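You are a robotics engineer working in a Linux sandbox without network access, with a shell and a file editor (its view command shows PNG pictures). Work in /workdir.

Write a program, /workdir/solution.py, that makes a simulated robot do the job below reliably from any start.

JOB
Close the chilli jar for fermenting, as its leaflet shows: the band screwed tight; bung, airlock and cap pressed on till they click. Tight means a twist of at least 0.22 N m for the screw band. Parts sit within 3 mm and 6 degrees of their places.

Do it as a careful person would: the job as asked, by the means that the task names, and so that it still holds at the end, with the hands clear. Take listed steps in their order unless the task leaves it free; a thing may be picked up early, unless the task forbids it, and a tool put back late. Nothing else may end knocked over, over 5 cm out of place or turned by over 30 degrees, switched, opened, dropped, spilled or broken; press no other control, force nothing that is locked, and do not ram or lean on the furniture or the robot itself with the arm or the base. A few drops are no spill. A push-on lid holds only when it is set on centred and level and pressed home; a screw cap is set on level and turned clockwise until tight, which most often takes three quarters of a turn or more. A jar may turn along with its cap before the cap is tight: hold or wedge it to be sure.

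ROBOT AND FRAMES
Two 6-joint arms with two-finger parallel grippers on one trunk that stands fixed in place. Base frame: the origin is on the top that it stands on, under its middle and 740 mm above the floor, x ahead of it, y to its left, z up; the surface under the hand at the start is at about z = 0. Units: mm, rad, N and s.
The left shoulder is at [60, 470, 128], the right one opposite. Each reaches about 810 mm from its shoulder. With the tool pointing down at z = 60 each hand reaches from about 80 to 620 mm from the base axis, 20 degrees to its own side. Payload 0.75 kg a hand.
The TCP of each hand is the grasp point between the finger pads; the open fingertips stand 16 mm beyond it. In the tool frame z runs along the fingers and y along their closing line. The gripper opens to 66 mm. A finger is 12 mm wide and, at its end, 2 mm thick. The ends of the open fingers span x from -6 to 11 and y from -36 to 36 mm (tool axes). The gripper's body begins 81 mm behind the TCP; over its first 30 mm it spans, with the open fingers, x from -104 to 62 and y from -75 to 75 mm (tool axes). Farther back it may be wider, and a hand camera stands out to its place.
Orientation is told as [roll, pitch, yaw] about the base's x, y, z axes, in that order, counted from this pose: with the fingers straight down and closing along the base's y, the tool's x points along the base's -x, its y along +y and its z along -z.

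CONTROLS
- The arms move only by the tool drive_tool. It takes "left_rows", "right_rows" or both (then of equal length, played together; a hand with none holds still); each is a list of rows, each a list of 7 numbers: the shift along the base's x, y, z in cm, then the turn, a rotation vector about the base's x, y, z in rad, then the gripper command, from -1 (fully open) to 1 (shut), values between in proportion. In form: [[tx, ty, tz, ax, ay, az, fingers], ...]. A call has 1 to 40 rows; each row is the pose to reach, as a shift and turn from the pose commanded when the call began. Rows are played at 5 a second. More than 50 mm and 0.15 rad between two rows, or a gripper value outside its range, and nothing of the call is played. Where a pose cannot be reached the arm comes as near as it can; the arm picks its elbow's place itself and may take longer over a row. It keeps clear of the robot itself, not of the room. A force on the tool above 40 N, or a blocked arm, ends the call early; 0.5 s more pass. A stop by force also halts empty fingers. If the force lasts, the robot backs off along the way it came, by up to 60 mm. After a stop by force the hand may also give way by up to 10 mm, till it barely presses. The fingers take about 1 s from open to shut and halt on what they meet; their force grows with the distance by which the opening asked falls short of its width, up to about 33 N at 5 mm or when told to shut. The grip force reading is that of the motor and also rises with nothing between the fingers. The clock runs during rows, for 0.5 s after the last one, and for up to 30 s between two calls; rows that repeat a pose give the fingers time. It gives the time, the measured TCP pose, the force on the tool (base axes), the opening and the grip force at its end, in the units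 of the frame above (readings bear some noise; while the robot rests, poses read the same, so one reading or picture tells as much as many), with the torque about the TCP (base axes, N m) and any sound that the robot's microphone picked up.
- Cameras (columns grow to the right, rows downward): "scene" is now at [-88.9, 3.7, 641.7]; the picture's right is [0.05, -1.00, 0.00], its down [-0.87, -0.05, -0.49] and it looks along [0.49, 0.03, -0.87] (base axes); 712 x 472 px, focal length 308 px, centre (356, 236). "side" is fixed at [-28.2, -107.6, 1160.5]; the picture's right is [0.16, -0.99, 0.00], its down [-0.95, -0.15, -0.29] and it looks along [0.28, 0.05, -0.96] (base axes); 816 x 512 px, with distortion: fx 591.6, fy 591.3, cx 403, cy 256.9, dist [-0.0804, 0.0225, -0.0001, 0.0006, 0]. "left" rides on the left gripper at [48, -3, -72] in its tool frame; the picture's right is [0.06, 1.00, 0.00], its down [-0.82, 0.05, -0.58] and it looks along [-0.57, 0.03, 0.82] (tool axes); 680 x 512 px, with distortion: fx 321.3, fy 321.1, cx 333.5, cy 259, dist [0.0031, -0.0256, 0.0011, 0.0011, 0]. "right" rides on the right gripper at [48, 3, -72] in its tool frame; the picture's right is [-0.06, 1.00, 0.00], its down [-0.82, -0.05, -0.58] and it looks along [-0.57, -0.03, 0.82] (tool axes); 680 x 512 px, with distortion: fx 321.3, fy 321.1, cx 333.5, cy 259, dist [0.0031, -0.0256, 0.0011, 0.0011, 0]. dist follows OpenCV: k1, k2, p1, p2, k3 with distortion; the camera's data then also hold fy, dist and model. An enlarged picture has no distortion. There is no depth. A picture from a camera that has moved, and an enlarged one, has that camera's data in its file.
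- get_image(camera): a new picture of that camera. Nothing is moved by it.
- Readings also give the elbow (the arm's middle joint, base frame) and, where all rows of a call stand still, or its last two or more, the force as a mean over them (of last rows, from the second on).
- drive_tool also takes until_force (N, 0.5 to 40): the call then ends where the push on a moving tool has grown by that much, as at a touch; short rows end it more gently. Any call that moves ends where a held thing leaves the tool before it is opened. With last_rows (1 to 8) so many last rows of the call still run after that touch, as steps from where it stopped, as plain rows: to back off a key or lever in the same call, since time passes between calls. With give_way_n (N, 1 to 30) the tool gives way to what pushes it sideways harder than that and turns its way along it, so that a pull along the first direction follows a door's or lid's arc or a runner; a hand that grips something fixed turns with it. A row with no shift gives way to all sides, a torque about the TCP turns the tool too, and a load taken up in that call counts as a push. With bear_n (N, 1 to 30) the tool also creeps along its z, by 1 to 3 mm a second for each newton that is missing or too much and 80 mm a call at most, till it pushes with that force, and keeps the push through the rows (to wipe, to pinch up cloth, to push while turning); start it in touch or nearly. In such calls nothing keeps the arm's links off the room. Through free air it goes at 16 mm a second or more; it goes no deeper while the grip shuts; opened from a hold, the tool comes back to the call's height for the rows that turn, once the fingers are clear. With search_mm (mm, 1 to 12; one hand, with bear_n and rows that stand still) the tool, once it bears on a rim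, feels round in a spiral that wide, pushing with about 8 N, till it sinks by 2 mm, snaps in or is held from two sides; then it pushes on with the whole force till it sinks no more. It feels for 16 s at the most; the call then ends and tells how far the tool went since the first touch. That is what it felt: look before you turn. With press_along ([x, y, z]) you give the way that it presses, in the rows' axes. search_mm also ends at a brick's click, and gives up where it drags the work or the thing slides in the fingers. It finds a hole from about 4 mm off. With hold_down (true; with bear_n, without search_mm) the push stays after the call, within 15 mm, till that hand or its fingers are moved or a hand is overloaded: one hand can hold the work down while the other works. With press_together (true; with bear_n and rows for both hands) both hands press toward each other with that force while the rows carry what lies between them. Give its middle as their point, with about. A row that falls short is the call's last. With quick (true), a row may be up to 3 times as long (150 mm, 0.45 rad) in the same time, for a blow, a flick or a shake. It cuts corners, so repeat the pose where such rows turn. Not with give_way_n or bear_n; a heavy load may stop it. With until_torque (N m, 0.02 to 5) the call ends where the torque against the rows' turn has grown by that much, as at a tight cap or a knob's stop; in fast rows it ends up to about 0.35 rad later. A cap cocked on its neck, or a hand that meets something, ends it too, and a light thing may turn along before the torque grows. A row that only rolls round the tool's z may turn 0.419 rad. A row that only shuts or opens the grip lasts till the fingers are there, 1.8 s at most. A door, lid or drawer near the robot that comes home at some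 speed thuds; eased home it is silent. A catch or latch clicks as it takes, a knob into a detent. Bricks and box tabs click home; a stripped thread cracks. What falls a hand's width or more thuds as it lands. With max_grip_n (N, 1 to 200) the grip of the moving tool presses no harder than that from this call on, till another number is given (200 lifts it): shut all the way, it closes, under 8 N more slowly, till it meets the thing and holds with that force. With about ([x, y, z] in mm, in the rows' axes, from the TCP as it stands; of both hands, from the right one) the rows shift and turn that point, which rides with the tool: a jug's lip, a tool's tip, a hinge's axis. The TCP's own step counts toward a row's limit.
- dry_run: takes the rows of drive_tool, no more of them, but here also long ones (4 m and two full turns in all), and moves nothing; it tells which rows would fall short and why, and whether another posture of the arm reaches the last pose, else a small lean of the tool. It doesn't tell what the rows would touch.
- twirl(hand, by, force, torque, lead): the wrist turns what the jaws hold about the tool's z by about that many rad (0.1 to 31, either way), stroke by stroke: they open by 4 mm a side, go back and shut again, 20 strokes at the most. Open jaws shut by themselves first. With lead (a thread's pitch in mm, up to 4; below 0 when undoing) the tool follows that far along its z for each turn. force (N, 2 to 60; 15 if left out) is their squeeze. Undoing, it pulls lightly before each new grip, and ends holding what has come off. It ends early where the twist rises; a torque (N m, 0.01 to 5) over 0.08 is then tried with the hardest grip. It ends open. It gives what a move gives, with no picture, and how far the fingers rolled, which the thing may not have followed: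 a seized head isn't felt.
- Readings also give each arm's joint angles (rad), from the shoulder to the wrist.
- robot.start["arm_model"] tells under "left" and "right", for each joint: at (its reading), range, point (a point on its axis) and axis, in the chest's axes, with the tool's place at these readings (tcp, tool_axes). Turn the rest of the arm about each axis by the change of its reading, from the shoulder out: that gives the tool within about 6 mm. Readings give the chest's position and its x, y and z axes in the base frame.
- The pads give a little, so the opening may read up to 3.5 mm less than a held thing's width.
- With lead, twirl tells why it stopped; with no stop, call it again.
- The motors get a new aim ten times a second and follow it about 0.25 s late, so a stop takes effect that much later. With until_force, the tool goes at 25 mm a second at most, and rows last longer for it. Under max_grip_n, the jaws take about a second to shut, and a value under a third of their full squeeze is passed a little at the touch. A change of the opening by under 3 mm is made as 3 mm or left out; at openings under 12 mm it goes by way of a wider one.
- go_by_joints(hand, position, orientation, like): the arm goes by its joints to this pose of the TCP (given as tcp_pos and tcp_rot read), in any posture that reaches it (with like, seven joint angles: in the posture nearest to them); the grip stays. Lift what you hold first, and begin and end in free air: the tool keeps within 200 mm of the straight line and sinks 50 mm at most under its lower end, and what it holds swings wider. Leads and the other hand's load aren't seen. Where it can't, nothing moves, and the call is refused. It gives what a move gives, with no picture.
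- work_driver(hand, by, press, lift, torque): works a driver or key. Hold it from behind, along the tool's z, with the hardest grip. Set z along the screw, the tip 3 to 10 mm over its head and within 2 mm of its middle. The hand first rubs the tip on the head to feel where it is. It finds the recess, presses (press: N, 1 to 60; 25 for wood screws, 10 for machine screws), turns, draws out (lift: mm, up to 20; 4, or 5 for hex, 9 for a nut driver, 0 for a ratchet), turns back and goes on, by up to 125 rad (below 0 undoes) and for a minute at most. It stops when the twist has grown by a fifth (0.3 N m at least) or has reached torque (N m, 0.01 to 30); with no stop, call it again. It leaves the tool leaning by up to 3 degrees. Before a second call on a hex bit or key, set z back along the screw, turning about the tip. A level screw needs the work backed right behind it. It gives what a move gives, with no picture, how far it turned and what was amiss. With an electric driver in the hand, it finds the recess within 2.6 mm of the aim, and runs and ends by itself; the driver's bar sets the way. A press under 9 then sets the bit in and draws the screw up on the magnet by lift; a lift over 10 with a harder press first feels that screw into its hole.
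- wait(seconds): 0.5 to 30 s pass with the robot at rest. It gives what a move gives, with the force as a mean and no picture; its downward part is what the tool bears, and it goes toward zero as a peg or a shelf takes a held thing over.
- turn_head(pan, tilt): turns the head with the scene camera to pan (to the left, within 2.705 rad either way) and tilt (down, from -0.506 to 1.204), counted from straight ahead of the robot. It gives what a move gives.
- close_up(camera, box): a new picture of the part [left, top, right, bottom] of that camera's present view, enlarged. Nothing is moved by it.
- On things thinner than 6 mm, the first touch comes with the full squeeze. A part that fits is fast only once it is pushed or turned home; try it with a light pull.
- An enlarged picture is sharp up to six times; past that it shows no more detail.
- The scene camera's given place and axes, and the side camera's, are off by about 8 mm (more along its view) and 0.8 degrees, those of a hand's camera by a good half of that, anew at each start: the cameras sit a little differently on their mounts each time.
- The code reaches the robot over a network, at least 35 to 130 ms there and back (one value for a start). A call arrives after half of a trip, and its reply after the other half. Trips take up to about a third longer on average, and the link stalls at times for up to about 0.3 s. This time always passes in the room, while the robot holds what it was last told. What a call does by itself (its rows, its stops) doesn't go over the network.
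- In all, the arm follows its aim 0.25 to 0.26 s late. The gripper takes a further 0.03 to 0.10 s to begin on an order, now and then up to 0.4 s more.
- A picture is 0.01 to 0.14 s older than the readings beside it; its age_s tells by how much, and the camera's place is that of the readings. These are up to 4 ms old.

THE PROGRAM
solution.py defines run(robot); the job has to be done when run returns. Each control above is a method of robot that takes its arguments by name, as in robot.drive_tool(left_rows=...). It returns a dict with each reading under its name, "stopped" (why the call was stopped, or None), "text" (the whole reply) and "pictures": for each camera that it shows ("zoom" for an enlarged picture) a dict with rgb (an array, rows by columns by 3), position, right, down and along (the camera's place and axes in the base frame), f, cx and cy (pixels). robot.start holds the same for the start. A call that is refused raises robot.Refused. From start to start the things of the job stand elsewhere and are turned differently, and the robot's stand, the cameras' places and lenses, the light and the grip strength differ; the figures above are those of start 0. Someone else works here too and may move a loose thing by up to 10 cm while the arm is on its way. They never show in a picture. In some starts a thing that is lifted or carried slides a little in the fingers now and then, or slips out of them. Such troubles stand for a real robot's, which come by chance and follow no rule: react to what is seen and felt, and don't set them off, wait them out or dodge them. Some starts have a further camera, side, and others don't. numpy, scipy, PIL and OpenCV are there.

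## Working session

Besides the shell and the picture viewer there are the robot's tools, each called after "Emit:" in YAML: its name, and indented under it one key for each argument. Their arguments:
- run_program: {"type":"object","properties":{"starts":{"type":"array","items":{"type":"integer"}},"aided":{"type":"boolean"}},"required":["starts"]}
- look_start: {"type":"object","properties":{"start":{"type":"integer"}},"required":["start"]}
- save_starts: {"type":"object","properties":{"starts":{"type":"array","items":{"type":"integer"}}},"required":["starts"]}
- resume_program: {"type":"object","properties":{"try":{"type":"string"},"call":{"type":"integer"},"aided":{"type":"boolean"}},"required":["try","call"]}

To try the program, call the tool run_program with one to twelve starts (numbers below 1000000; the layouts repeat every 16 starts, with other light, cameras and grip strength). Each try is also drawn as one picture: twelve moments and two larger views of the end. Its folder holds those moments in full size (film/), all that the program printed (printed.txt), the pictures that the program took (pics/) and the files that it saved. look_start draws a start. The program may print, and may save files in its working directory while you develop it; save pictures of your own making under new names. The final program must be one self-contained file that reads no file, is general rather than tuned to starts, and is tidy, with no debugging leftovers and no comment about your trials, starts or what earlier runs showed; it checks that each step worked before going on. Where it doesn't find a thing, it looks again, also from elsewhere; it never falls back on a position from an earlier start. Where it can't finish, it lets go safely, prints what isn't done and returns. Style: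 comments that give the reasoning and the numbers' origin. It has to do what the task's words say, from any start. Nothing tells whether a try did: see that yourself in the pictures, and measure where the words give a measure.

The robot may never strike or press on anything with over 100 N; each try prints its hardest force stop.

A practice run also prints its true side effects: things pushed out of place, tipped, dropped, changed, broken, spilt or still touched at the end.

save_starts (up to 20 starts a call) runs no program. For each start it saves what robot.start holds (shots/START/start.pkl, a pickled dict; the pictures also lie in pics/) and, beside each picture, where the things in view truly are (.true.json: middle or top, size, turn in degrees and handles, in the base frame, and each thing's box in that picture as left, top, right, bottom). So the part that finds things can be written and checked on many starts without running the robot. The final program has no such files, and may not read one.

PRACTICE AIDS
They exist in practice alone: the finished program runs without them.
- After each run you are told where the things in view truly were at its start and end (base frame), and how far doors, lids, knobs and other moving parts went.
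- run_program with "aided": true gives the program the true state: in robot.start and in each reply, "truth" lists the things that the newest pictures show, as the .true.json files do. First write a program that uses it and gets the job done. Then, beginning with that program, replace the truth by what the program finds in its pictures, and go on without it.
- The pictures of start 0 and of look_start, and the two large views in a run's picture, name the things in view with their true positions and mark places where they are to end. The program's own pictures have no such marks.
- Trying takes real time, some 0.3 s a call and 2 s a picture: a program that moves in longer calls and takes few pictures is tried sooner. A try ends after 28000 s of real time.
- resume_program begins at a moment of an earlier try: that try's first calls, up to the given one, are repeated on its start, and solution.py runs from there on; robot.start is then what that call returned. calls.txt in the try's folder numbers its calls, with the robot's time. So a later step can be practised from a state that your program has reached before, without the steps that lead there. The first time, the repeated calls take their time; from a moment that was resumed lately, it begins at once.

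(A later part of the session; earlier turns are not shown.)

```bash
cd /workdir && grep "^J" runs/013_start0/log.txt | tr -s ' '
```

```text
J fast [-2.9 5.1 0.5 -3.6 -1. -0.8 -0.5 -2.7 -1.9]
J fast [-4.7 9.4 1.2 -4.1 0.3 -0.3 -0.3 -1.6 -4.1]
J fast [-5.5 7.3 3.9 -6.7 -1.8 -0.3 0.1 -0.8 -3.9]
J fast [-1.9 5.8 3.5 -3.1 -2.8 -1.8 -1.3 -2.7 -3.1]
J fast [-6.1 5.9 6.2 -6.6 -2.7 -3.9 -0. -0.3 -3.9]
J fast [-4.6 6. 5.9 -3.3 1.9 -2.5 -1.5 -0.6 -3.9]
J fast [-3.6 10.6 -5.9 -2. 1.6 -2. 0.3 -3.5 -2.6]
J sd [1.36 1.92 3.87 1.66 1.8 1.21 0.65 1.14 0.77]
J slow [-5.7 12.1 -2.1 -0.8 5.3 -2.4 -0.5 -1.6 -4.3]
J slow [-7.8 10.2 2. -2. 6.4 -6. -0.6 0.2 -4.6]
J slow [-5.8 6.7 0.4 -4.9 -3.2 -1.2 0.9 -1.9 -2.6]
J slow [-6.3 10.3 2.3 -3.8 -0.7 -4. 0.1 -1. -4.8]
J slow [-4.3 10.3 -1.7 -3.6 0.1 -0.1 0.1 -2.4 -3.7]
J slow [-6.6 7.7 -1.6 -4. 0.6 -5.3 0.9 -1.6 -2.5]
J slow [-6.2 6.7 0.7 -2.8 -4. -2.3 0.8 -2.1 -2.7]
J sd [0.97 1.94 1.68 1.27 3.66 1.99 0.6 0.79 0.93]
J split [-5.2 9.8 -4.3 -2.5 2.9 -3.4 0.4 -2.4 -2.7]
J split [-4. 11.2 -7.2 -4.3 6. -1.7 0.4 -2.7 -2.5]
J split [-7.2 12.9 -2.3 -2.8 5.2 -3.2 0.3 -0.9 -4.6]
J split [-8.7 11.1 0.5 1.8 0.9 -8.1 0.2 -1.1 -4.6]
J split [-7. 13.4 -7.6 -4. 5.1 -3.8 1.5 -1.9 -3.4]
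J split [-4.6 11.8 2.4 -6.7 -4.7 -1.3 0.4 -1.7 -5.5]
J split [-8.1 8.5 -0.1 -4.3 1.4 -5.8 1. -0.6 -3.3]
J sd [1.67 1.57 3.6 2.43 3.42 2.19 0.44 0.72 1.05]
J zero [-6.3 11.4 -3.4 -7.4 4.2 -3.5 -0.1 -1.7 -5.2]
J zero [-4.8 8.1 0.7 -7.9 -0.8 -2.3 -1.7 -2.8 -6.3]
J zero [-6.7 9.3 -2.4 -7.9 2.7 -2.8 -2.1 -3. -7.4]
J zero [-4.1 8.8 -2.6 -7.4 3. -1.1 -4. -4.6 -8.6]
J zero [-5.7 9.6 -4.6 -4.5 4. -4.2 -4.8 -5.4 -9.9]
J zero [ -5.7 10.4 -5.6 -3.9 3.6 -4.9 -5.8 -6.4 -11.5]
J zero [ -5. 8.1 -2.1 -2.6 0.7 -5.3 -7.6 -7.2 -12.9]
J sd [0.82 1.14 1.86 2.05 1.73 1.39 2.41 1.88 2.58]
```

```bash
cd /workdir && wc -l src/*.py dev/*.py
```

```text
   128 src/a_geom.py
   127 src/b_shapes.py
   284 src/c_vision.py
   114 src/d_survey.py
   152 src/e_arm.py
    72 src/f_room.py
   236 src/g_bench.py
   241 src/h_hands.py
    53 src/i_job.py
    10 dev/a1.py
    19 dev/a2.py
    50 dev/a3.py
    15 dev/a4.py
    10 dev/a5.py
    12 dev/a6.py
    19 dev/d1.py
    10 dev/d2.py
    30 dev/d3.py
    38 dev/d4.py
     8 dev/d5.py
     8 dev/d6.py
    33 dev/d7.py
    20 dev/d8.py
    49 dev/dl.py
    51 dev/f1.py
    13 dev/fake.py
    20 dev/g1.py
     7 dev/g2.py
    38 dev/geo.py
    70 dev/hooks.py
    14 dev/k1.py
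     7 dev/k2.py
    21 dev/kin.py
  1407 dev/main.py
     5 dev/mv.py
    19 dev/off.py
    10 dev/p1.py
     9 dev/shapes.py
    27 dev/t1.py
   135 dev/vis.py
    30 dev/x1.py
    21 dev/x2.py
    29 dev/x3.py
    21 dev/x4.py
  3692 total
```

```bash
cd /workdir && cat src/a_geom.py src/b_shapes.py
```

```text
"""Close the chilli jar for fermenting, in the order of its leaflet.

Lengths are in mm, angles in rad, forces in N. A pose is a 4 x 4 matrix in the base frame.
"""
import itertools
from collections import namedtuple

import cv2
import numpy as np
from numpy.linalg import inv, norm
from scipy.spatial.transform import Rotation

X, Y, Z = np.eye(3)
DOWNWARD = np.diag([-1.0, 1.0, -1.0])  # the tool's axes at roll = pitch = yaw = 0


class Trouble(Exception):
    """A step did not come out as it should."""


# ---------------------------------------------------------------- poses

def unit(v):
    return np.asarray(v, float) / (norm(v, axis=-1, keepdims=True) + 1e-12)


def rot(vector):
    return Rotation.from_rotvec(np.reshape(vector, (-1, 3))).as_matrix().reshape(np.shape(vector) + (3,))


def rotvec(matrix):
    return Rotation.from_matrix(matrix).as_rotvec()


def pose(axes=np.eye(3), origin=np.zeros(3)):
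    T = np.zeros(np.broadcast_shapes(np.shape(axes)[:-2], np.shape(origin)[:-1]) + (4, 4))
    T[..., :3, :3], T[..., :3, 3], T[..., 3, 3] = axes, origin, 1
    return T


def shifted(T, shift):
    return pose(T[..., :3, :3], T[..., :3, 3] + shift)


def turned(T, vector, pivot):
    R = rot(vector)
    return pose(R, pivot - R @ pivot) @ T


def apply(T, points):
    return points @ np.swapaxes(T[..., :3, :3], -1, -2) + T[..., None, :3, 3]


def swing(a, b):
    """The rotation vector of the shortest turn from direction a to direction b."""
    axis = np.cross(a, b)
    return unit(axis) * np.arctan2(norm(axis), a @ b)


def angle(a, b):
    return np.arctan2(norm(np.cross(a, b)), a @ b)


def laid(axis, origin):
    """A pose with its z along this axis, and its y level."""
    across = unit(np.cross(Z, axis)) if abs(axis[2]) < 0.99999 else Y
    return pose(np.c_[np.cross(across, axis), across, axis], origin)


def spin(axis, angles):
    return rot(np.multiply.outer(angles, axis))


# ---------------------------------------------------------------- the arm's kinematics

class Chain:
    """Waist, shoulder, elbow and a three-joint wrist, with the sizes that the robot reports."""

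    JOINTS = [0, 1, 3, 4, 5, 6]  # the third of the seven reported joints does not move

    def __init__(self, model, chest):
        points = np.array(model['point']) + chest
        upper, outward = points[3] - points[1], unit((points[5] - points[1]) * [1, 1, 0])
        self.shoulder = points[1]
        self.lengths = norm([upper, points[5] - points[3], model['tcp'] + chest - points[5]], axis=1)
        self.crook = np.arctan2(upper @ outward, upper[2]) - model['at'][1]
        self.limits = np.array(model['range'])[self.JOINTS]

    def links(self, q, flaws=np.zeros(15)):
        """Elbow, wrist and tool pose. flaws: joint zeros (6), sag (4), stand (3), link lengths (2)."""
        q = np.asarray(q, float) + flaws[:6]
        slope, twist, bend = q[..., 1] + q[..., 2], q[..., 3], q[..., 4]
        # A joint sags with its load's lever: the tool's height derived by that joint, in metres.
        a, b, c = self.lengths / 1000
        forearm = b * np.sin(slope) + c * (np.sin(slope) * np.cos(bend) + np.cos(slope) * np.sin(bend) * np.cos(twist))
        q[..., 1:5] += flaws[6:10] * np.stack([
            a * np.sin(q[..., 1] + self.crook) + forearm, forearm,
            -c * np.sin(slope) * np.sin(bend) * np.sin(twist),
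            c * (np.cos(slope) * np.sin(bend) + np.sin(slope) * np.cos(bend) * np.cos(twist))], -1)
        a, b, c = self.lengths + np.r_[flaws[13:15], 0]
        waist = spin(-Z, q[..., 0])
        elbow = self.shoulder + flaws[10:13] + a * (waist @ spin(Y, q[..., 1] + self.crook))[..., 2]
        R = waist @ spin(Y, q[..., 1] + q[..., 2])
        wrist = elbow + b * R[..., 2]
        R = R @ spin(-Z, q[..., 3]) @ spin(Y, q[..., 4]) @ spin(-Z, q[..., 5])
        return elbow, wrist, pose(R, wrist + c * R[..., 2])

    def tool(self, q, flaws=np.zeros(15)):
        return self.links(q, flaws)[2]

    def solve(self, T):
        """Joint angles with the elbow up and the wrist bent down. Out of reach, the arm is stretched."""
        a, b, c = self.lengths
        w = T[..., :3, 3] - c * T[..., :3, 2] - self.shoulder
        waist = -np.arctan2(w[..., 1], w[..., 0])
        bend = np.arccos(np.clip((norm(w, axis=-1) ** 2 - a * a - b * b) / (2 * a * b), -1, 1))
        upper = np.arctan2(norm(w[..., :2], axis=-1), w[..., 2]) - np.arctan2(b * np.sin(bend), a + b * np.cos(bend))
        R = spin(-Y, upper + bend) @ spin(Z, waist) @ T[..., :3, :3]
        return np.stack([waist, upper - self.crook, bend + self.crook, -np.arctan2(R[..., 1, 2], R[..., 0, 2]),
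                         np.arccos(np.clip(R[..., 2, 2], -1, 1)), -np.arctan2(R[..., 2, 1], -R[..., 2, 0])], -1)

    def spare(self, q):
        """How far the joints are from their stops, from the stretched arm and from the straight wrist."""
        low = np.maximum(self.limits[:, 0], [-9, -9, self.crook + 0.2, -1.9, 0.25, -9])
        high = np.minimum(self.limits[:, 1], [9, 9, 9, 1.9, 9, 9])
        return np.minimum(q - low, high - q).min(-1)


# ---------------------------------------------------------------- the shapes

class Lathe:
    """A solid of revolution about its z, from its section: (radius, height) corners, outer wall rising."""

    def __init__(self, section, clear=False):
        self.section, self.clear = np.array(section, float), clear
        self.radius, self.height = self.section.max(0)
        self.middle = Z * self.height / 2
        self.span = np.hypot(2 * self.radius, self.height)
        # The section at 0.1 mm a cell, pared by one cell so that an edge does not hide itself.
        solid = np.zeros((int(self.height * 10) + 22, int(self.radius * 10) + 12), np.uint8)
        cv2.fillPoly(solid, [np.round((self.section + [0, 1]) * 10).astype(np.int32)], 1)
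        self.solid = cv2.erode(solid, np.ones((3, 3), np.uint8))
        self.gap = self.span / 45
        rings = [(r, z, a) for r, z in self.section if r > 0
                 for a in np.linspace(0, 2 * np.pi, max(8, int(2 * np.pi * r / self.gap)), endpoint=False)]
        r, z, a = np.array(rings).T
        self.rings = np.stack([r * np.cos(a), r * np.sin(a), z], 1), np.stack([-np.sin(a), np.cos(a), 0 * a], 1)
        # Points spread through the solid: from any side they show in the part's own colour.
        z, r = np.nonzero(cv2.erode(solid, np.ones((19, 19), np.uint8), borderValue=1))
        rng = np.random.default_rng(0)
        some, a = rng.choice(len(r), 150, p=(r + 1) / (r + 1).sum()), rng.uniform(0, 2 * np.pi, 150)
        self.inside = np.stack([r[some] * np.cos(a), r[some] * np.sin(a), z[some] - 10], 1) / 10
        self.centroid = Z * self.inside[:, 2].mean()

    def depth(self, slope):
        """How far the solid reaches below its origin while its axis is this far from upright."""
        return (self.section @ [np.sin(slope), -np.cos(slope)]).max()

    def resting(self, axis, spot):
        """The pose with this axis in which it touches the spot's level, with its middle above the spot."""
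        origin = (spot - axis * self.height / 2) * [1, 1, 0] + Z * (spot[2] + self.depth(angle(axis, Z)))
        return laid(axis, origin)

    def hides(self, points, eye):
        """Which of these points lie behind the solid, as seen from the eye (all in its own frame)."""
        hidden = np.zeros(len(points), bool)
        if self.clear:
            return hidden
        way = unit(eye - points)
        nearest = ((self.middle - points) * way).sum(1)
        near = norm(points + np.maximum(nearest, 0)[:, None] * way - self.middle, axis=1) < self.span / 2
        steps = np.r_[np.arange(0.3, 3, 0.3), np.arange(3, self.span, 0.8)]
        steps = np.maximum(nearest[near] - self.span / 2, 0)[:, None] + steps
        path = points[near, None] + steps[..., None] * way[near, None]
        r = np.clip(np.hypot(path[..., 0], path[..., 1]) * 10 + 0.5, 0, self.solid.shape[1] - 1).astype(int)
        z = np.clip(path[..., 2] * 10 + 10.5, 0, self.solid.shape[0] - 1).astype(int)
        hidden[near] = self.solid[z, r].any(1)
        return hidden

    def edges(self, eye):
        """Points and tangents on the rings at the section's corners and on the walls' silhouettes."""
        points, tangents = [self.rings[0]], [self.rings[1]]
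        for (r, z), (dr, dz) in zip(self.section, np.roll(self.section, -1, 0) - self.section):
            if r > 0 and (abs(dz) if self.clear else dz) > 1.5:
                grazing = (r + dr * (eye[2] - z) / dz) / (np.hypot(eye[0], eye[1]) + 1e-9)
                for side in (-1, 1) if abs(grazing) < 1 else ():
                    a = np.arctan2(eye[1], eye[0]) + side * np.arccos(grazing)
                    out = np.array([np.cos(a), np.sin(a), 0])
                    n = max(1, int(np.hypot(dr, dz) / self.gap))
                    points.append(r * out + z * Z + np.outer((np.arange(n) + 0.5) / n, dr * out + dz * Z))
                    tangents.append(np.tile(unit(dr * out + dz * Z), (n, 1)))
        points, tangents = np.vstack(points), np.vstack(tangents)
        seen = ~self.hides(points, eye)
        return points[seen], tangents[seen]


TIP = np.array([2.6, 0, 16])  # the middle between the fingertips, in the tool frame


def finger_section(width, back):
    """Corners of the +y finger, back mm behind its tip: inner -x, inner +x, outer +x, outer -x.

    The fingers are wedges; their slopes are measured in the hand cameras' pictures.
    """
    flare = min(back, 66)
    inner, outer = width / 2 - 0.1 + 0.098 * flare, width / 2 + 0.5 + 0.31 * flare
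    return np.array([[-2.6 - 0.36 * flare, inner, 16 - back], [7.8 + 0.31 * flare, inner, 16 - back],
                     [7.8 + 0.24 * flare, outer, 16 - back], [-2.6 - 0.3 * flare, outer, 16 - back]])


class Fingers:
    """The edges of both fingers that the hand's own camera sees, in the tool frame."""

    middle = TIP

    def __init__(self, width):
        self.width = width

    def edges(self, eye):
        tip, root = finger_section(self.width, 0), finger_section(self.width, 36)
        points, tangents = [], []
        for a, b, n in ((tip[0], root[0], 60), (tip[1], root[1], 40), (tip[2], root[2], 50), (tip[0], tip[1], 24)):
            for mirror in ([1, 1, 1], [1, -1, 1]):
                points.append((a + np.outer((np.arange(n) + 0.5) / n, b - a)) * mirror)
                tangents.append(np.tile(unit(b - a) * mirror, (n, 1)))
        return np.vstack(points), np.vstack(tangents)

    def cover(self, view, tool):
        """Mark the fingers, and 1 mm around them, as blocked in the view."""
        rim = [[-1, -0.5, 1], [1, -0.5, 1], [1, 1.5, 1], [-1, 1.5, 1]]
        corners = np.vstack([finger_section(self.width, back) + rim for back in (0, 66)])
        for mirror in ([1, 1, 1], [1, -1, 1]):
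            pixels = np.clip(view.project(apply(tool, corners * mirror)), -2e4, 2e4)
            cv2.fillConvexPoly(view.blocked, cv2.convexHull(pixels.astype(np.int32)), 1)


# The parts' sections, measured in enlarged pictures from several sides. Each stands as it is fitted.
SHAPES = {
    'jar': Lathe([(0, 3), (38, 3), (38, 80), (35.3, 85.4), (26, 91), (26, 104), (22.4, 104), (22.4, 105.7),
                  (21.6, 106.5), (20, 106.5), (20, 91), (0, 91), (0, 80), (33.2, 80), (34.7, 78.5), (34.7, 6),
                  (0, 6)], clear=True),
    'weight': Lathe([(0, 0), (16.5, 0), (18.5, 2), (18.5, 8), (16.5, 10), (7, 10), (7, 20.5), (5.5, 22), (0, 22)]),
    'seal': Lathe([(23.1, 0), (25.5, 0), (26, 0.5), (26, 3.5), (25.5, 4), (23.1, 4), (22.6, 3.5), (22.6, 0.5)]),
    'insert': Lathe([(8, 0), (18.5, 0), (19.5, 1), (19.5, 5), (26, 5), (26, 8), (13, 8), (13, 16.2), (12.2, 17),
                     (8.8, 17), (8, 16.2)]),
    'band': Lathe([(28, 0), (30.2, 0), (30.2, 18.8), (29, 20), (20.25, 20), (20.25, 17), (28, 17)]),
    'bung': Lathe([(4.8, 0), (6.7, 0), (7.7, 1), (7.7, 8), (11.5, 8), (11.5, 17), (10.5, 18), (6, 18), (4.8, 16.8)]),
    'airlock': Lathe([(0, 0), (3, 0), (4.5, 1.5), (4.5, 16), (15, 16), (16, 17), (16, 65.6), (15.6, 66), (13, 66),
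                      (13, 20), (0, 20)]),
    'float': Lathe([(8, 0), (10, 0), (10, 35), (9, 36), (0, 36), (0, 33), (8, 33)]),
    'cap': Lathe([(16.3, 0), (19.5, 0), (19.5, 11.8), (18.3, 13), (0, 13), (0, 10), (16.3, 10)]),
}
FILLING = Lathe([(0, 6), (34, 6), (34, 78), (0, 78)])  # the part of the jar that cannot be seen through
```

```bash
cd /workdir && cat src/c_vision.py src/d_survey.py
```

```text
# ---------------------------------------------------------------- seeing a part's edges

class View:
    """An undistorted picture, with the best known pose of its camera."""

    def __init__(self, picture, camera, stance):
        self.camera, self.stance = camera, stance  # stance: the joint angles, or the head camera's pose
        self.f = picture['f']
        self.centre = np.array([picture['cx'], picture['cy']]) - 0.5  # cx, cy count from a pixel's corner
        self.rgb = picture['rgb']
        if picture.get('dist') is not None:
            ideal = np.array([[self.f, 0, self.centre[0]], [0, self.f, self.centre[1]], [0, 0, 1]])
            real = ideal.copy()
            real[1, 1] = picture.get('fy', self.f)
            self.rgb = cv2.undistort(self.rgb, real, np.array(picture['dist'], float), None, ideal)
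        self.size = np.array(self.rgb.shape[1::-1])
        self.image = cv2.GaussianBlur(self.rgb.astype(np.float32), (0, 0), 0.7)
        self.pose = camera_pose(picture)
        self.blocked = np.zeros(self.rgb.shape[:2], np.uint8)  # pixels that the fingers cover
        self.solids = []  # (shape, pose) of the parts that may stand in the way
        self.fields, self.tints = {}, {}

    @property
    def eye(self):
        return self.pose[:3, 3]

    def project(self, points):
        local = (points - self.eye) @ self.pose[:3, :3]
        return self.centre + self.f * local[..., :2] / np.maximum(local[..., 2:], 1)

    def ray(self, pixels):
        plane = (pixels - self.centre) / self.f
        return np.concatenate([plane, np.ones_like(plane[..., :1])], -1) @ self.pose[:3, :3].T

    def on_level(self, pixels, height):
        ray = self.ray(pixels)
        return self.eye + ray * (height - self.eye[2]) / np.minimum(ray[..., 2:], -1e-3)

    def scale(self, point):
        """Pixels per mm at this point."""
        return self.f / max((point - self.eye) @ self.pose[:3, 2], 1)

    def shows(self, points, other_than=None):
        pixels = self.project(points)
        seen = ((pixels > 4) & (pixels < self.size - 5)).all(-1)
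        column, row = np.clip(np.round(pixels), 0, self.size - 1).astype(int).T
        seen &= self.blocked[row, column] == 0
        for shape, T in self.solids:
            if shape is not other_than and seen.any():
                back = inv(T)
                seen[seen] = ~shape.hides(apply(back, points[seen]), apply(back, self.eye[None])[0])
        return seen

    def contrast(self, pixels, normals, half):
        """The colour step across each edge sample, at offsets of -half .. half pixels."""
        line = pixels[:, None] + np.arange(-half - 1, half + 2)[:, None] * normals[:, None]
        strip = 0
        for side in (-2, 0, 2):
            at = (line + side * normals[:, None, ::-1] * [1, -1]).astype(np.float32)
            strip = strip + cv2.remap(self.image, at[..., 0], at[..., 1], cv2.INTER_LINEAR,
                                      borderMode=cv2.BORDER_REPLICATE)
        return norm(strip[:, 2:] - strip[:, :-2], axis=-1) / 3

    def field(self, blur):
        """Edge directions as (cos 2a, sin 2a), faded where the step is under some 8 grey levels."""
        if blur not in self.fields:
            smooth = cv2.GaussianBlur(self.image, (0, 0), blur)
            gx, gy = cv2.Sobel(smooth, -1, 1, 0) / 4, cv2.Sobel(smooth, -1, 0, 1) / 4
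            power = (gx * gx + gy * gy).sum(-1) + (12 / blur) ** 2
            self.fields[blur] = np.stack([(gx * gx - gy * gy).sum(-1), 2 * (gx * gy).sum(-1)]) / power
        return self.fields[blur]

    def tint(self, colour):
        """How well each pixel has this colour (0 .. 1), judged against the grey mat around it."""
        if not self.tints:
            free = self.blocked == 0
            image = self.image + 4
            dull = np.ptp(image, axis=2) / image.max(2)
            grey = np.median(image[free & (dull <= np.median(dull[free]))], axis=0)
            hue, saturation, value = cv2.split(cv2.cvtColor(image / grey, cv2.COLOR_RGB2HSV))
            # The mat's own brightness varies with sun and shade: take its median over 130 mm.
            shrink = min(31 / (130 * self.scale(self.on_level(self.size / 2, 0))), 1)
            small = cv2.resize(np.where(free, value, 1), None, fx=shrink, fy=shrink, interpolation=cv2.INTER_AREA)
            mat = cv2.medianBlur(np.clip(small * 80, 1, 255).astype(np.uint8), 31)
            light = value / cv2.resize(mat.astype(np.float32) / 80, value.shape[::-1])
            for name, (middle, width, least) in HUES.items():
                off = np.abs((hue - middle + 180) % 360 - 180)
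                self.tints[name] = ramp(off, width + 5, width - 3) * ramp(saturation, least - 0.08, least + 0.08)
            self.tints['wood'] *= ramp(light, 0.6, 0.9)
            self.tints['white'] = ramp(light, 1.03, 1.35) * ramp(saturation, 0.4, 0.28)
            self.tints['black'] = ramp(light, 0.9, 0.35) * ramp(saturation * light, 0.3, 0.2)
            self.tints['mat'] = ramp(np.abs(np.log(light)), 0.5, 0.3) * ramp(saturation, 0.35, 0.25)
        return self.tints[colour]

    def tint_at(self, colour, points):
        column, row = np.clip(np.round(self.project(points)), 0, self.size - 1).astype(int).T
        return self.tint(colour)[row, column]


# Hue and its half width in degrees, and the least saturation, as measured on the parts.
HUES = {'red': (0, 12, 0.33), 'orange': (17, 10, 0.5), 'wood': (31, 13, 0.22), 'yellow': (51, 9, 0.25),
        'blue': (225, 20, 0.35)}


def ramp(value, zero, one):
    return np.clip((value - zero) / (one - zero), 0, 1)


def camera_pose(picture):
    axes = np.stack([picture['right'], picture['down'], picture['along']], 1)
    return pose(Rotation.from_matrix(axes).as_matrix(), np.array(picture['position'], float))


def outline(view, shape, T):
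    """The shape's visible edge samples at pose T: own coordinates, pixels and normals in the picture."""
    points, tangents = shape.edges(apply(inv(T), view.eye[None])[0])
    seen = view.shows(apply(T, points), shape)
    points, tangents = points[seen], tangents[seen]
    pixels = view.project(apply(T, points))
    along = unit(view.project(apply(T, points + 0.01 * tangents)) - pixels)
    return points, pixels, along[:, ::-1] * [-1, 1]


def slide(view, shape, T, reach):
    """Slide the outline over the picture by up to reach mm; return its best match and the pose there."""
    _, pixels, normals = outline(view, shape, T)
    if len(pixels) < 20:
        return -1.0, T
    scale = view.scale(T[:3, 3])
    n = int(reach * scale) + 1
    field = np.pad(view.field(max(1.5, round(scale / 2))), ((0, 0), (n, n), (n, n)))
    every = len(pixels) // 150 + 1
    match = 0
    for (x, y), (a, b) in zip(np.round(pixels[::every]).astype(int), normals[::every].astype(np.float32)):
        window = field[:, y:y + 2 * n + 1, x:x + 2 * n + 1]
        match = match + window[0] * (a * a - b * b) + window[1] * (2 * a * b)
    y, x = np.unravel_index(match.argmax(), match.shape)
    middle = apply(T, shape.middle[None])[0]
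    there = view.eye + view.ray(view.project(middle) + [x - n, y - n]) * view.f / view.scale(middle)
    return match.max() / len(pixels[::every]), shifted(T, there - middle)


def snap(slopes, contrast, stiffness, pull, spread, tries):
    """Find the small motion that lays the most edge samples on edges of the picture.

    slopes: pixels per unit of motion for each sample. The prior pulls toward the motion `pull`.
    Rings that lie close together are easily mistaken for each other, so many first guesses
    are annealed side by side and the best is kept.
    """
    before, at, after = contrast[:, :-2], contrast[:, 1:-1], contrast[:, 2:]
    half = at.shape[1] // 2
    index, sample = np.arange(at.shape[1]), np.arange(len(at))
    peak = (at > before) & (at >= after) & (at > 5)  # 5 grey levels is above the cameras' grain
    offset = index - half + 0.5 * (before - after) / np.minimum(before - 2 * at + after, -1e-6)
    strength = np.where(peak, at / (at + 15), 0)
    below = np.maximum.accumulate(np.where(peak, index, -999), 1)
    above = np.minimum.accumulate(np.where(peak, index, 999)[:, ::-1], 1)[:, ::-1]
    nearest = np.clip(np.where(index - below <= above - index, below, above), 0, 2 * half)
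    strength = strength[sample[:, None], nearest]
    offset = np.where(strength > 0, offset[sample[:, None], nearest], 0)

    n = len(stiffness)
    scatter = np.linalg.cholesky(inv(2 * slopes.T @ slopes / len(slopes) / spread ** 2 + stiffness))
    motion = np.random.default_rng(0).standard_normal((tries, n)) @ scatter.T
    motion[0] = 0
    squares = (slopes[:, :, None] * slopes[:, None, :]).reshape(len(slopes), -1)
    for sigma in [*np.geomspace(max(0.3 * spread, 1.5), 1, 8), 1]:
        shift = motion @ slopes.T
        k = np.clip(np.round(shift).astype(int) + half, 0, 2 * half)
        weight = strength[sample, k] * np.exp(-0.5 * np.minimum(((offset[sample, k] - shift) / sigma) ** 2, 50))
        # Neighbouring samples err alike, so ten of them count as one.
        gain = 0.1 / sigma ** 2
        score = 0.1 * weight.sum(1) - 0.5 * np.einsum('ki,ij,kj->k', motion - pull, stiffness, motion - pull)
        normal = gain * (weight @ squares).reshape(-1, n, n) + stiffness
        motion = np.linalg.solve(normal, (gain * (weight * offset[sample, k]) @ slopes + stiffness @ pull)[..., None])
        motion = motion[..., 0]
    best = score.argmax()
    return motion[best], weight[best].mean(), normal[best]


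Fit = namedtuple('Fit', 'pose support sureness share')
NO_FIT = Fit(None, 0.0, None, 0.0)


def fit(view, shape, guess, sigma):
    """Fit the shape's edges, from a guess that is within some 4 mm in the picture.

    sigma is the guess's doubt: along the shape's x, y, z, then about its x, y (and z, if that shows).
    The Fit holds the pose, the mean edge strength under the outline (0 .. 1), the information
    matrix of the pose in the same terms as sigma, and the share of the outline that is in view.
    """
    n, T = len(sigma), guess
    stiffness = np.diag(1 / np.square(sigma))
    scale = view.scale(apply(T, shape.middle[None])[0])
    for spread, tries in ((max(2 * scale, 2), 120), (max(0.7 * scale, 1), 50), (1, 1)):
        points, pixels, normals = outline(view, shape, T)
        if len(points) < 20:
            return NO_FIT
        motions = [points + 0.01 * e for e in (X, Y, Z)] + [points + 0.01 * np.cross(e / 100, points) for e in (X, Y, Z)]
        slopes = np.stack([((view.project(apply(T, p)) - pixels) * normals).sum(1) for p in motions], 1)
        slopes = (slopes * [100, 100, 100, 1e4, 1e4, 1e4])[:, :n]
        back = inv(T) @ guess
        pull = np.r_[back[:3, 3], rotvec(back[:3, :3])][:n]
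        motion, support, sureness = snap(slopes, view.contrast(pixels, normals, int(3 * spread) + 5),
                                         stiffness, pull, spread, tries)
        T = T @ pose(rot(np.r_[motion[3:], 0][:3]), motion[:3])
    return Fit(T, support, sureness, len(points) / len(shape.edges(apply(inv(T), view.eye[None])[0])[0]))


# ---------------------------------------------------------------- finding a part anywhere

# The table within the arms' reach, as a grid of 2 mm cells.
CELL = 2.0
GRID = np.stack(np.meshgrid(np.arange(-60, 560, CELL), np.arange(-420, 620, CELL), [0], indexing='ij'), -1)[:, :, 0]


def cell(points):
    index = np.round((points[..., :2] - GRID[0, 0, :2]) / CELL).astype(int)
    return tuple(np.moveaxis(np.clip(index, 0, np.array(GRID.shape[:2]) - 1), -1, 0))


def from_above(view, values, height):
    """Values given for each pixel, laid out on the grid as they lie at this height; 0 out of view."""
    pixels = view.project(GRID + Z * height).astype(np.float32)
    return cv2.remap((values * (view.blocked == 0)).astype(np.float32), pixels[..., 0], pixels[..., 1], cv2.INTER_LINEAR)


def blobs(view, shape, colour, area):
    """The places in the area (a mask on the grid) where a part-sized patch of the colour stands out most."""
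    plan = from_above(view, view.tint(colour), max(shape.height * 0.4, 10))
    n = int(0.9 * shape.radius / CELL)
    disc = cv2.getStructuringElement(cv2.MORPH_ELLIPSE, (2 * n + 1, 2 * n + 1)).astype(np.float32)
    if shape.inside[:, :2].std() * np.sqrt(2) > 0.8 * shape.radius:
        disc = cv2.circle(disc, (n, n), int(0.6 * n), 0, -1)  # a ring
    score = (cv2.filter2D(plan, -1, disc / disc.sum()) - 0.6 * cv2.GaussianBlur(plan, (0, 0), 2 * n)) * area
    for _ in range(9 if colour == 'black' else 5):  # shadows are black, too
        best = np.unravel_index(score.argmax(), score.shape)
        if score[best] < 0.04:
            return
        yield GRID[best]
        score[norm(GRID - GRID[best], axis=-1) < shape.radius + 4] = 0


def agreement(view, shape, T):
    """The outline's pixels, and how well the picture's edges run along it at each (-1 .. 1)."""
    _, pixels, normals = outline(view, shape, T)
    column, row = np.round(pixels).astype(int).T
    cos2, sin2 = view.field(max(1.5, round(view.scale(T[:3, 3]) / 3)))[:, row, column]
    a, b = normals.T
    return pixels, cos2 * (a * a - b * b) + sin2 * 2 * a * b


def likeness(view, shape, colour, T):
    """How well the picture bears out the part at this pose: its edges' directions, and its colour."""
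    pixels, edges = agreement(view, shape, T)
    inside = apply(T, shape.inside)
    inside = inside[view.shows(inside, shape)]
    if len(pixels) < 20 or len(inside) < 15:
        return 0.0
    # The colour has to end at the outline: it is compared with a hem 4 mm outside.
    hull = cv2.convexHull(pixels.astype(np.float32))[:, 0]
    hem = np.linspace(hull, np.roll(hull, 1, 0), 4, endpoint=False).reshape(-1, 2)
    length = np.tile(norm(hull - np.roll(hull, 1, 0), axis=1), 4)
    hem += unit(hem - hull.mean(0)) * 4 * view.scale(T[:3, 3])
    column, row = np.clip(np.round(hem), 0, view.size - 1).astype(int).T
    tint = view.tint_at(colour, inside).mean() - np.average(view.tint(colour)[row, column], weights=length)
    return edges.mean() * np.clip(0.2 + 1.3 * tint, 0.1, 1.0)


def search(view, shape, colour, area, slopes):
    """All plausible finds of the part, resting with its axis at one of these slopes, as (likeness, Fit)."""
    axes = [rot(Z * heading) @ rot(Y * slope) @ Z for slope in slopes
            for heading in (np.arange(24) * np.pi / 12 if np.sin(slope) > 0.1 else [0])]
    for spot in blobs(view, shape, colour, area):
        tried = [slide(view, shape, shape.resting(axis, spot), max(0.35 * shape.span, 18)) for axis in axes]
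        tried.sort(key=lambda each: -each[0])
        for match, T in tried[:4]:
            if match > 0.2 and match > 0.75 * tried[0][0]:
                depth = 8 + 4 * (view.camera != 'scene')
                found = fit(view, shape, T, [depth] * 3 + [0.15 if abs(T[2, 2]) < 0.9 else 0.02, 0.02])
                if found.share > 0.45:
                    yield likeness(view, shape, colour, found.pose), found


# ---------------------------------------------------------------- self-calibration

class Survey:
    """Where the hands and cameras truly are, worked out from everything that they have seen.

    The readings are some mm and degrees off, but smoothly and repeatably so. Each upright part
    is a landmark of known height, and all sightings of all landmarks are adjusted together.
    """

    # Doubt before any sighting. A camera's mount: shift, then turn, as the robot's data give them.
    HAND_MOUNT, HEAD_MOUNT = [2.5, 2.5, 4.5] + [0.008] * 3, [7, 7, 12] + [0.014] * 3
    ARM = [0.03] * 6 + [0.03, 0.04, 0.06, 0.06] + [2] * 3 + [1.5] * 2

    def __init__(self, chains, mounts):
        self.chains, self.mounts = chains, mounts
        self.doubt = {'scene': self.HEAD_MOUNT, **{side: self.HAND_MOUNT + self.ARM for side in chains}}
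        self.flaws = {camera: np.zeros(len(doubt)) for camera, doubt in self.doubt.items()}
        self.sightings = {camera: [] for camera in self.doubt}
        self.fingers = {side: [] for side in chains}
        self.marks, self.levels = [], []
        self.ends = np.cumsum([0] + [len(doubt) for doubt in self.doubt.values()])
        self.adjust(1)

    def tool(self, side, q):
        return self.chains[side].tool(q, self.flaws[side][6:])

    def joints(self, side, T):
        """The joint readings at which the tool truly has the pose T."""
        chain = self.chains[side]
        q = chain.solve(T)
        for _ in range(4):
            q = chain.solve(T @ inv(self.tool(side, q)) @ chain.tool(q))
        return q

    def camera(self, camera, stance, flaws=None):
        flaws = self.flaws[camera] if flaws is None else flaws
        if camera != 'scene':
            stance = self.chains[camera].tool(stance, flaws[6:]) @ self.mounts[camera]
        return stance @ pose(rot(flaws[3:6]), flaws[:3])

    def new_mark(self, origin, level):
        self.marks.append(np.array(origin, float))
        self.levels.append(level)
        return len(self.marks) - 1

    def add(self, view, mark, found, radius):
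        """Note a sighting; its doubt is widened by what the shapes and the arm's model leave out."""
        seen = inv(view.pose) @ found.pose
        sight = seen[:3, 3] @ seen[:3, :3]
        doubt = inv(found.sureness) + np.diag([0.2 ** 2 + (0.001 * norm(sight)) ** 2] * 3 + [0.008 ** 2] * 2)
        doubt[:3, :3] += np.outer(sight, sight) * (0.004 + 0.25 * norm(sight) / view.f / radius) ** 2
        self.sightings[view.camera].append((view.stance, mark, seen, inv(np.linalg.cholesky(doubt))))

    def add_fingers(self, view, found):
        doubt = inv(found.sureness) + np.diag([0.25 ** 2] * 3 + [0.008 ** 2] * 3)
        self.fingers[view.camera].append((inv(view.pose) @ found.pose, inv(np.linalg.cholesky(doubt))))

    def misfits(self, camera, flaws, marks):
        """Each sighting's misfit in units of its doubt, padded to six numbers."""
        rows = []
        if self.sightings[camera]:
            stance, mark, seen, whiten = map(np.array, zip(*self.sightings[camera]))
            T = self.camera(camera, stance, flaws) @ seen
            off = np.einsum('nij,ni->nj', T[:, :3, :3], marks[mark] - T[:, :3, 3])
            off = np.c_[off, -T[:, 2, 1], T[:, 2, 0]]
            rows.append(np.c_[np.einsum('nij,nj->ni', whiten, off), np.zeros(len(off))])
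        for seen, whiten in self.fingers.get(camera, []):
            off = inv(self.mounts[camera] @ pose(rot(flaws[3:6]), flaws[:3]) @ seen)
            rows.append([whiten @ np.r_[off[:3, 3], rotvec(off[:3, :3])]])
        return np.vstack(rows) if rows else np.zeros((0, 6))

    def adjust(self, rounds=3):
        """Gauss-Newton steps; a sighting that disagrees with the rest loses its weight."""
        ends = self.ends
        # A landmark is free in x and y, and stands within 0.3 mm of its level.
        stiffness = np.concatenate([*self.doubt.values(), np.tile([300, 300, 0.3], len(self.marks))]) ** -2.0
        for _ in range(rounds):
            marks = np.array(self.marks).reshape(-1, 3)
            off = np.concatenate([*self.flaws.values(), np.outer(marks[:, 2] - self.levels, Z).ravel()])
            normal, push = np.diag(stiffness), -stiffness * off
            for first, (camera, flaws) in zip(ends, self.flaws.items()):
                misfit = self.misfits(camera, flaws, marks)
                if not len(misfit):
                    continue
                slopes = np.zeros(misfit.shape + off.shape)
                for k, step in enumerate(np.eye(len(flaws)) * 1e-5):
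                    slopes[..., first + k] = (self.misfits(camera, flaws + step, marks) - misfit) / 1e-5
                mark = np.array([sighting[1] for sighting in self.sightings[camera]], int)
                for k, step in enumerate((X, Y, Z)):
                    change = self.misfits(camera, flaws, marks + step) - misfit
                    slopes[np.arange(len(mark)), :, ends[-1] + 3 * mark + k] = change[:len(mark)]
                weight = 1 / np.sqrt(1 + (misfit ** 2).sum(1) / 12)
                slopes = (slopes * weight[:, None, None]).reshape(-1, len(off))
                normal += slopes.T @ slopes
                push -= slopes.T @ (misfit * weight[:, None]).ravel()
            step = np.linalg.solve(normal, push)
            for first, flaws in zip(ends, self.flaws.values()):
                flaws += step[first:first + len(flaws)]
            self.marks = list(marks + step[ends[-1]:].reshape(-1, 3))
        self.covariance = inv(normal)

    def scatter(self, view, point, mark=None):
        """The standard deviation, in mm, of where this point (or landmark) will show in the view."""
        flaws, first = self.flaws[view.camera], self.ends[list(self.flaws).index(view.camera)]
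        slopes = np.zeros((3, len(self.covariance)))
        local = inv(view.pose) @ np.r_[point, 1]
        base = self.camera(view.camera, view.stance) @ local
        for k, step in enumerate(np.eye(len(flaws)) * 1e-5):
            slopes[:, first + k] = (self.camera(view.camera, view.stance, flaws + step) @ local - base)[:3] / 1e-5
        if mark is not None:
            slopes[:, self.ends[-1] + 3 * mark:][:, :3] = -np.eye(3)
        return np.sqrt(np.linalg.eigvalsh(slopes @ self.covariance @ slopes.T)[-1])
```

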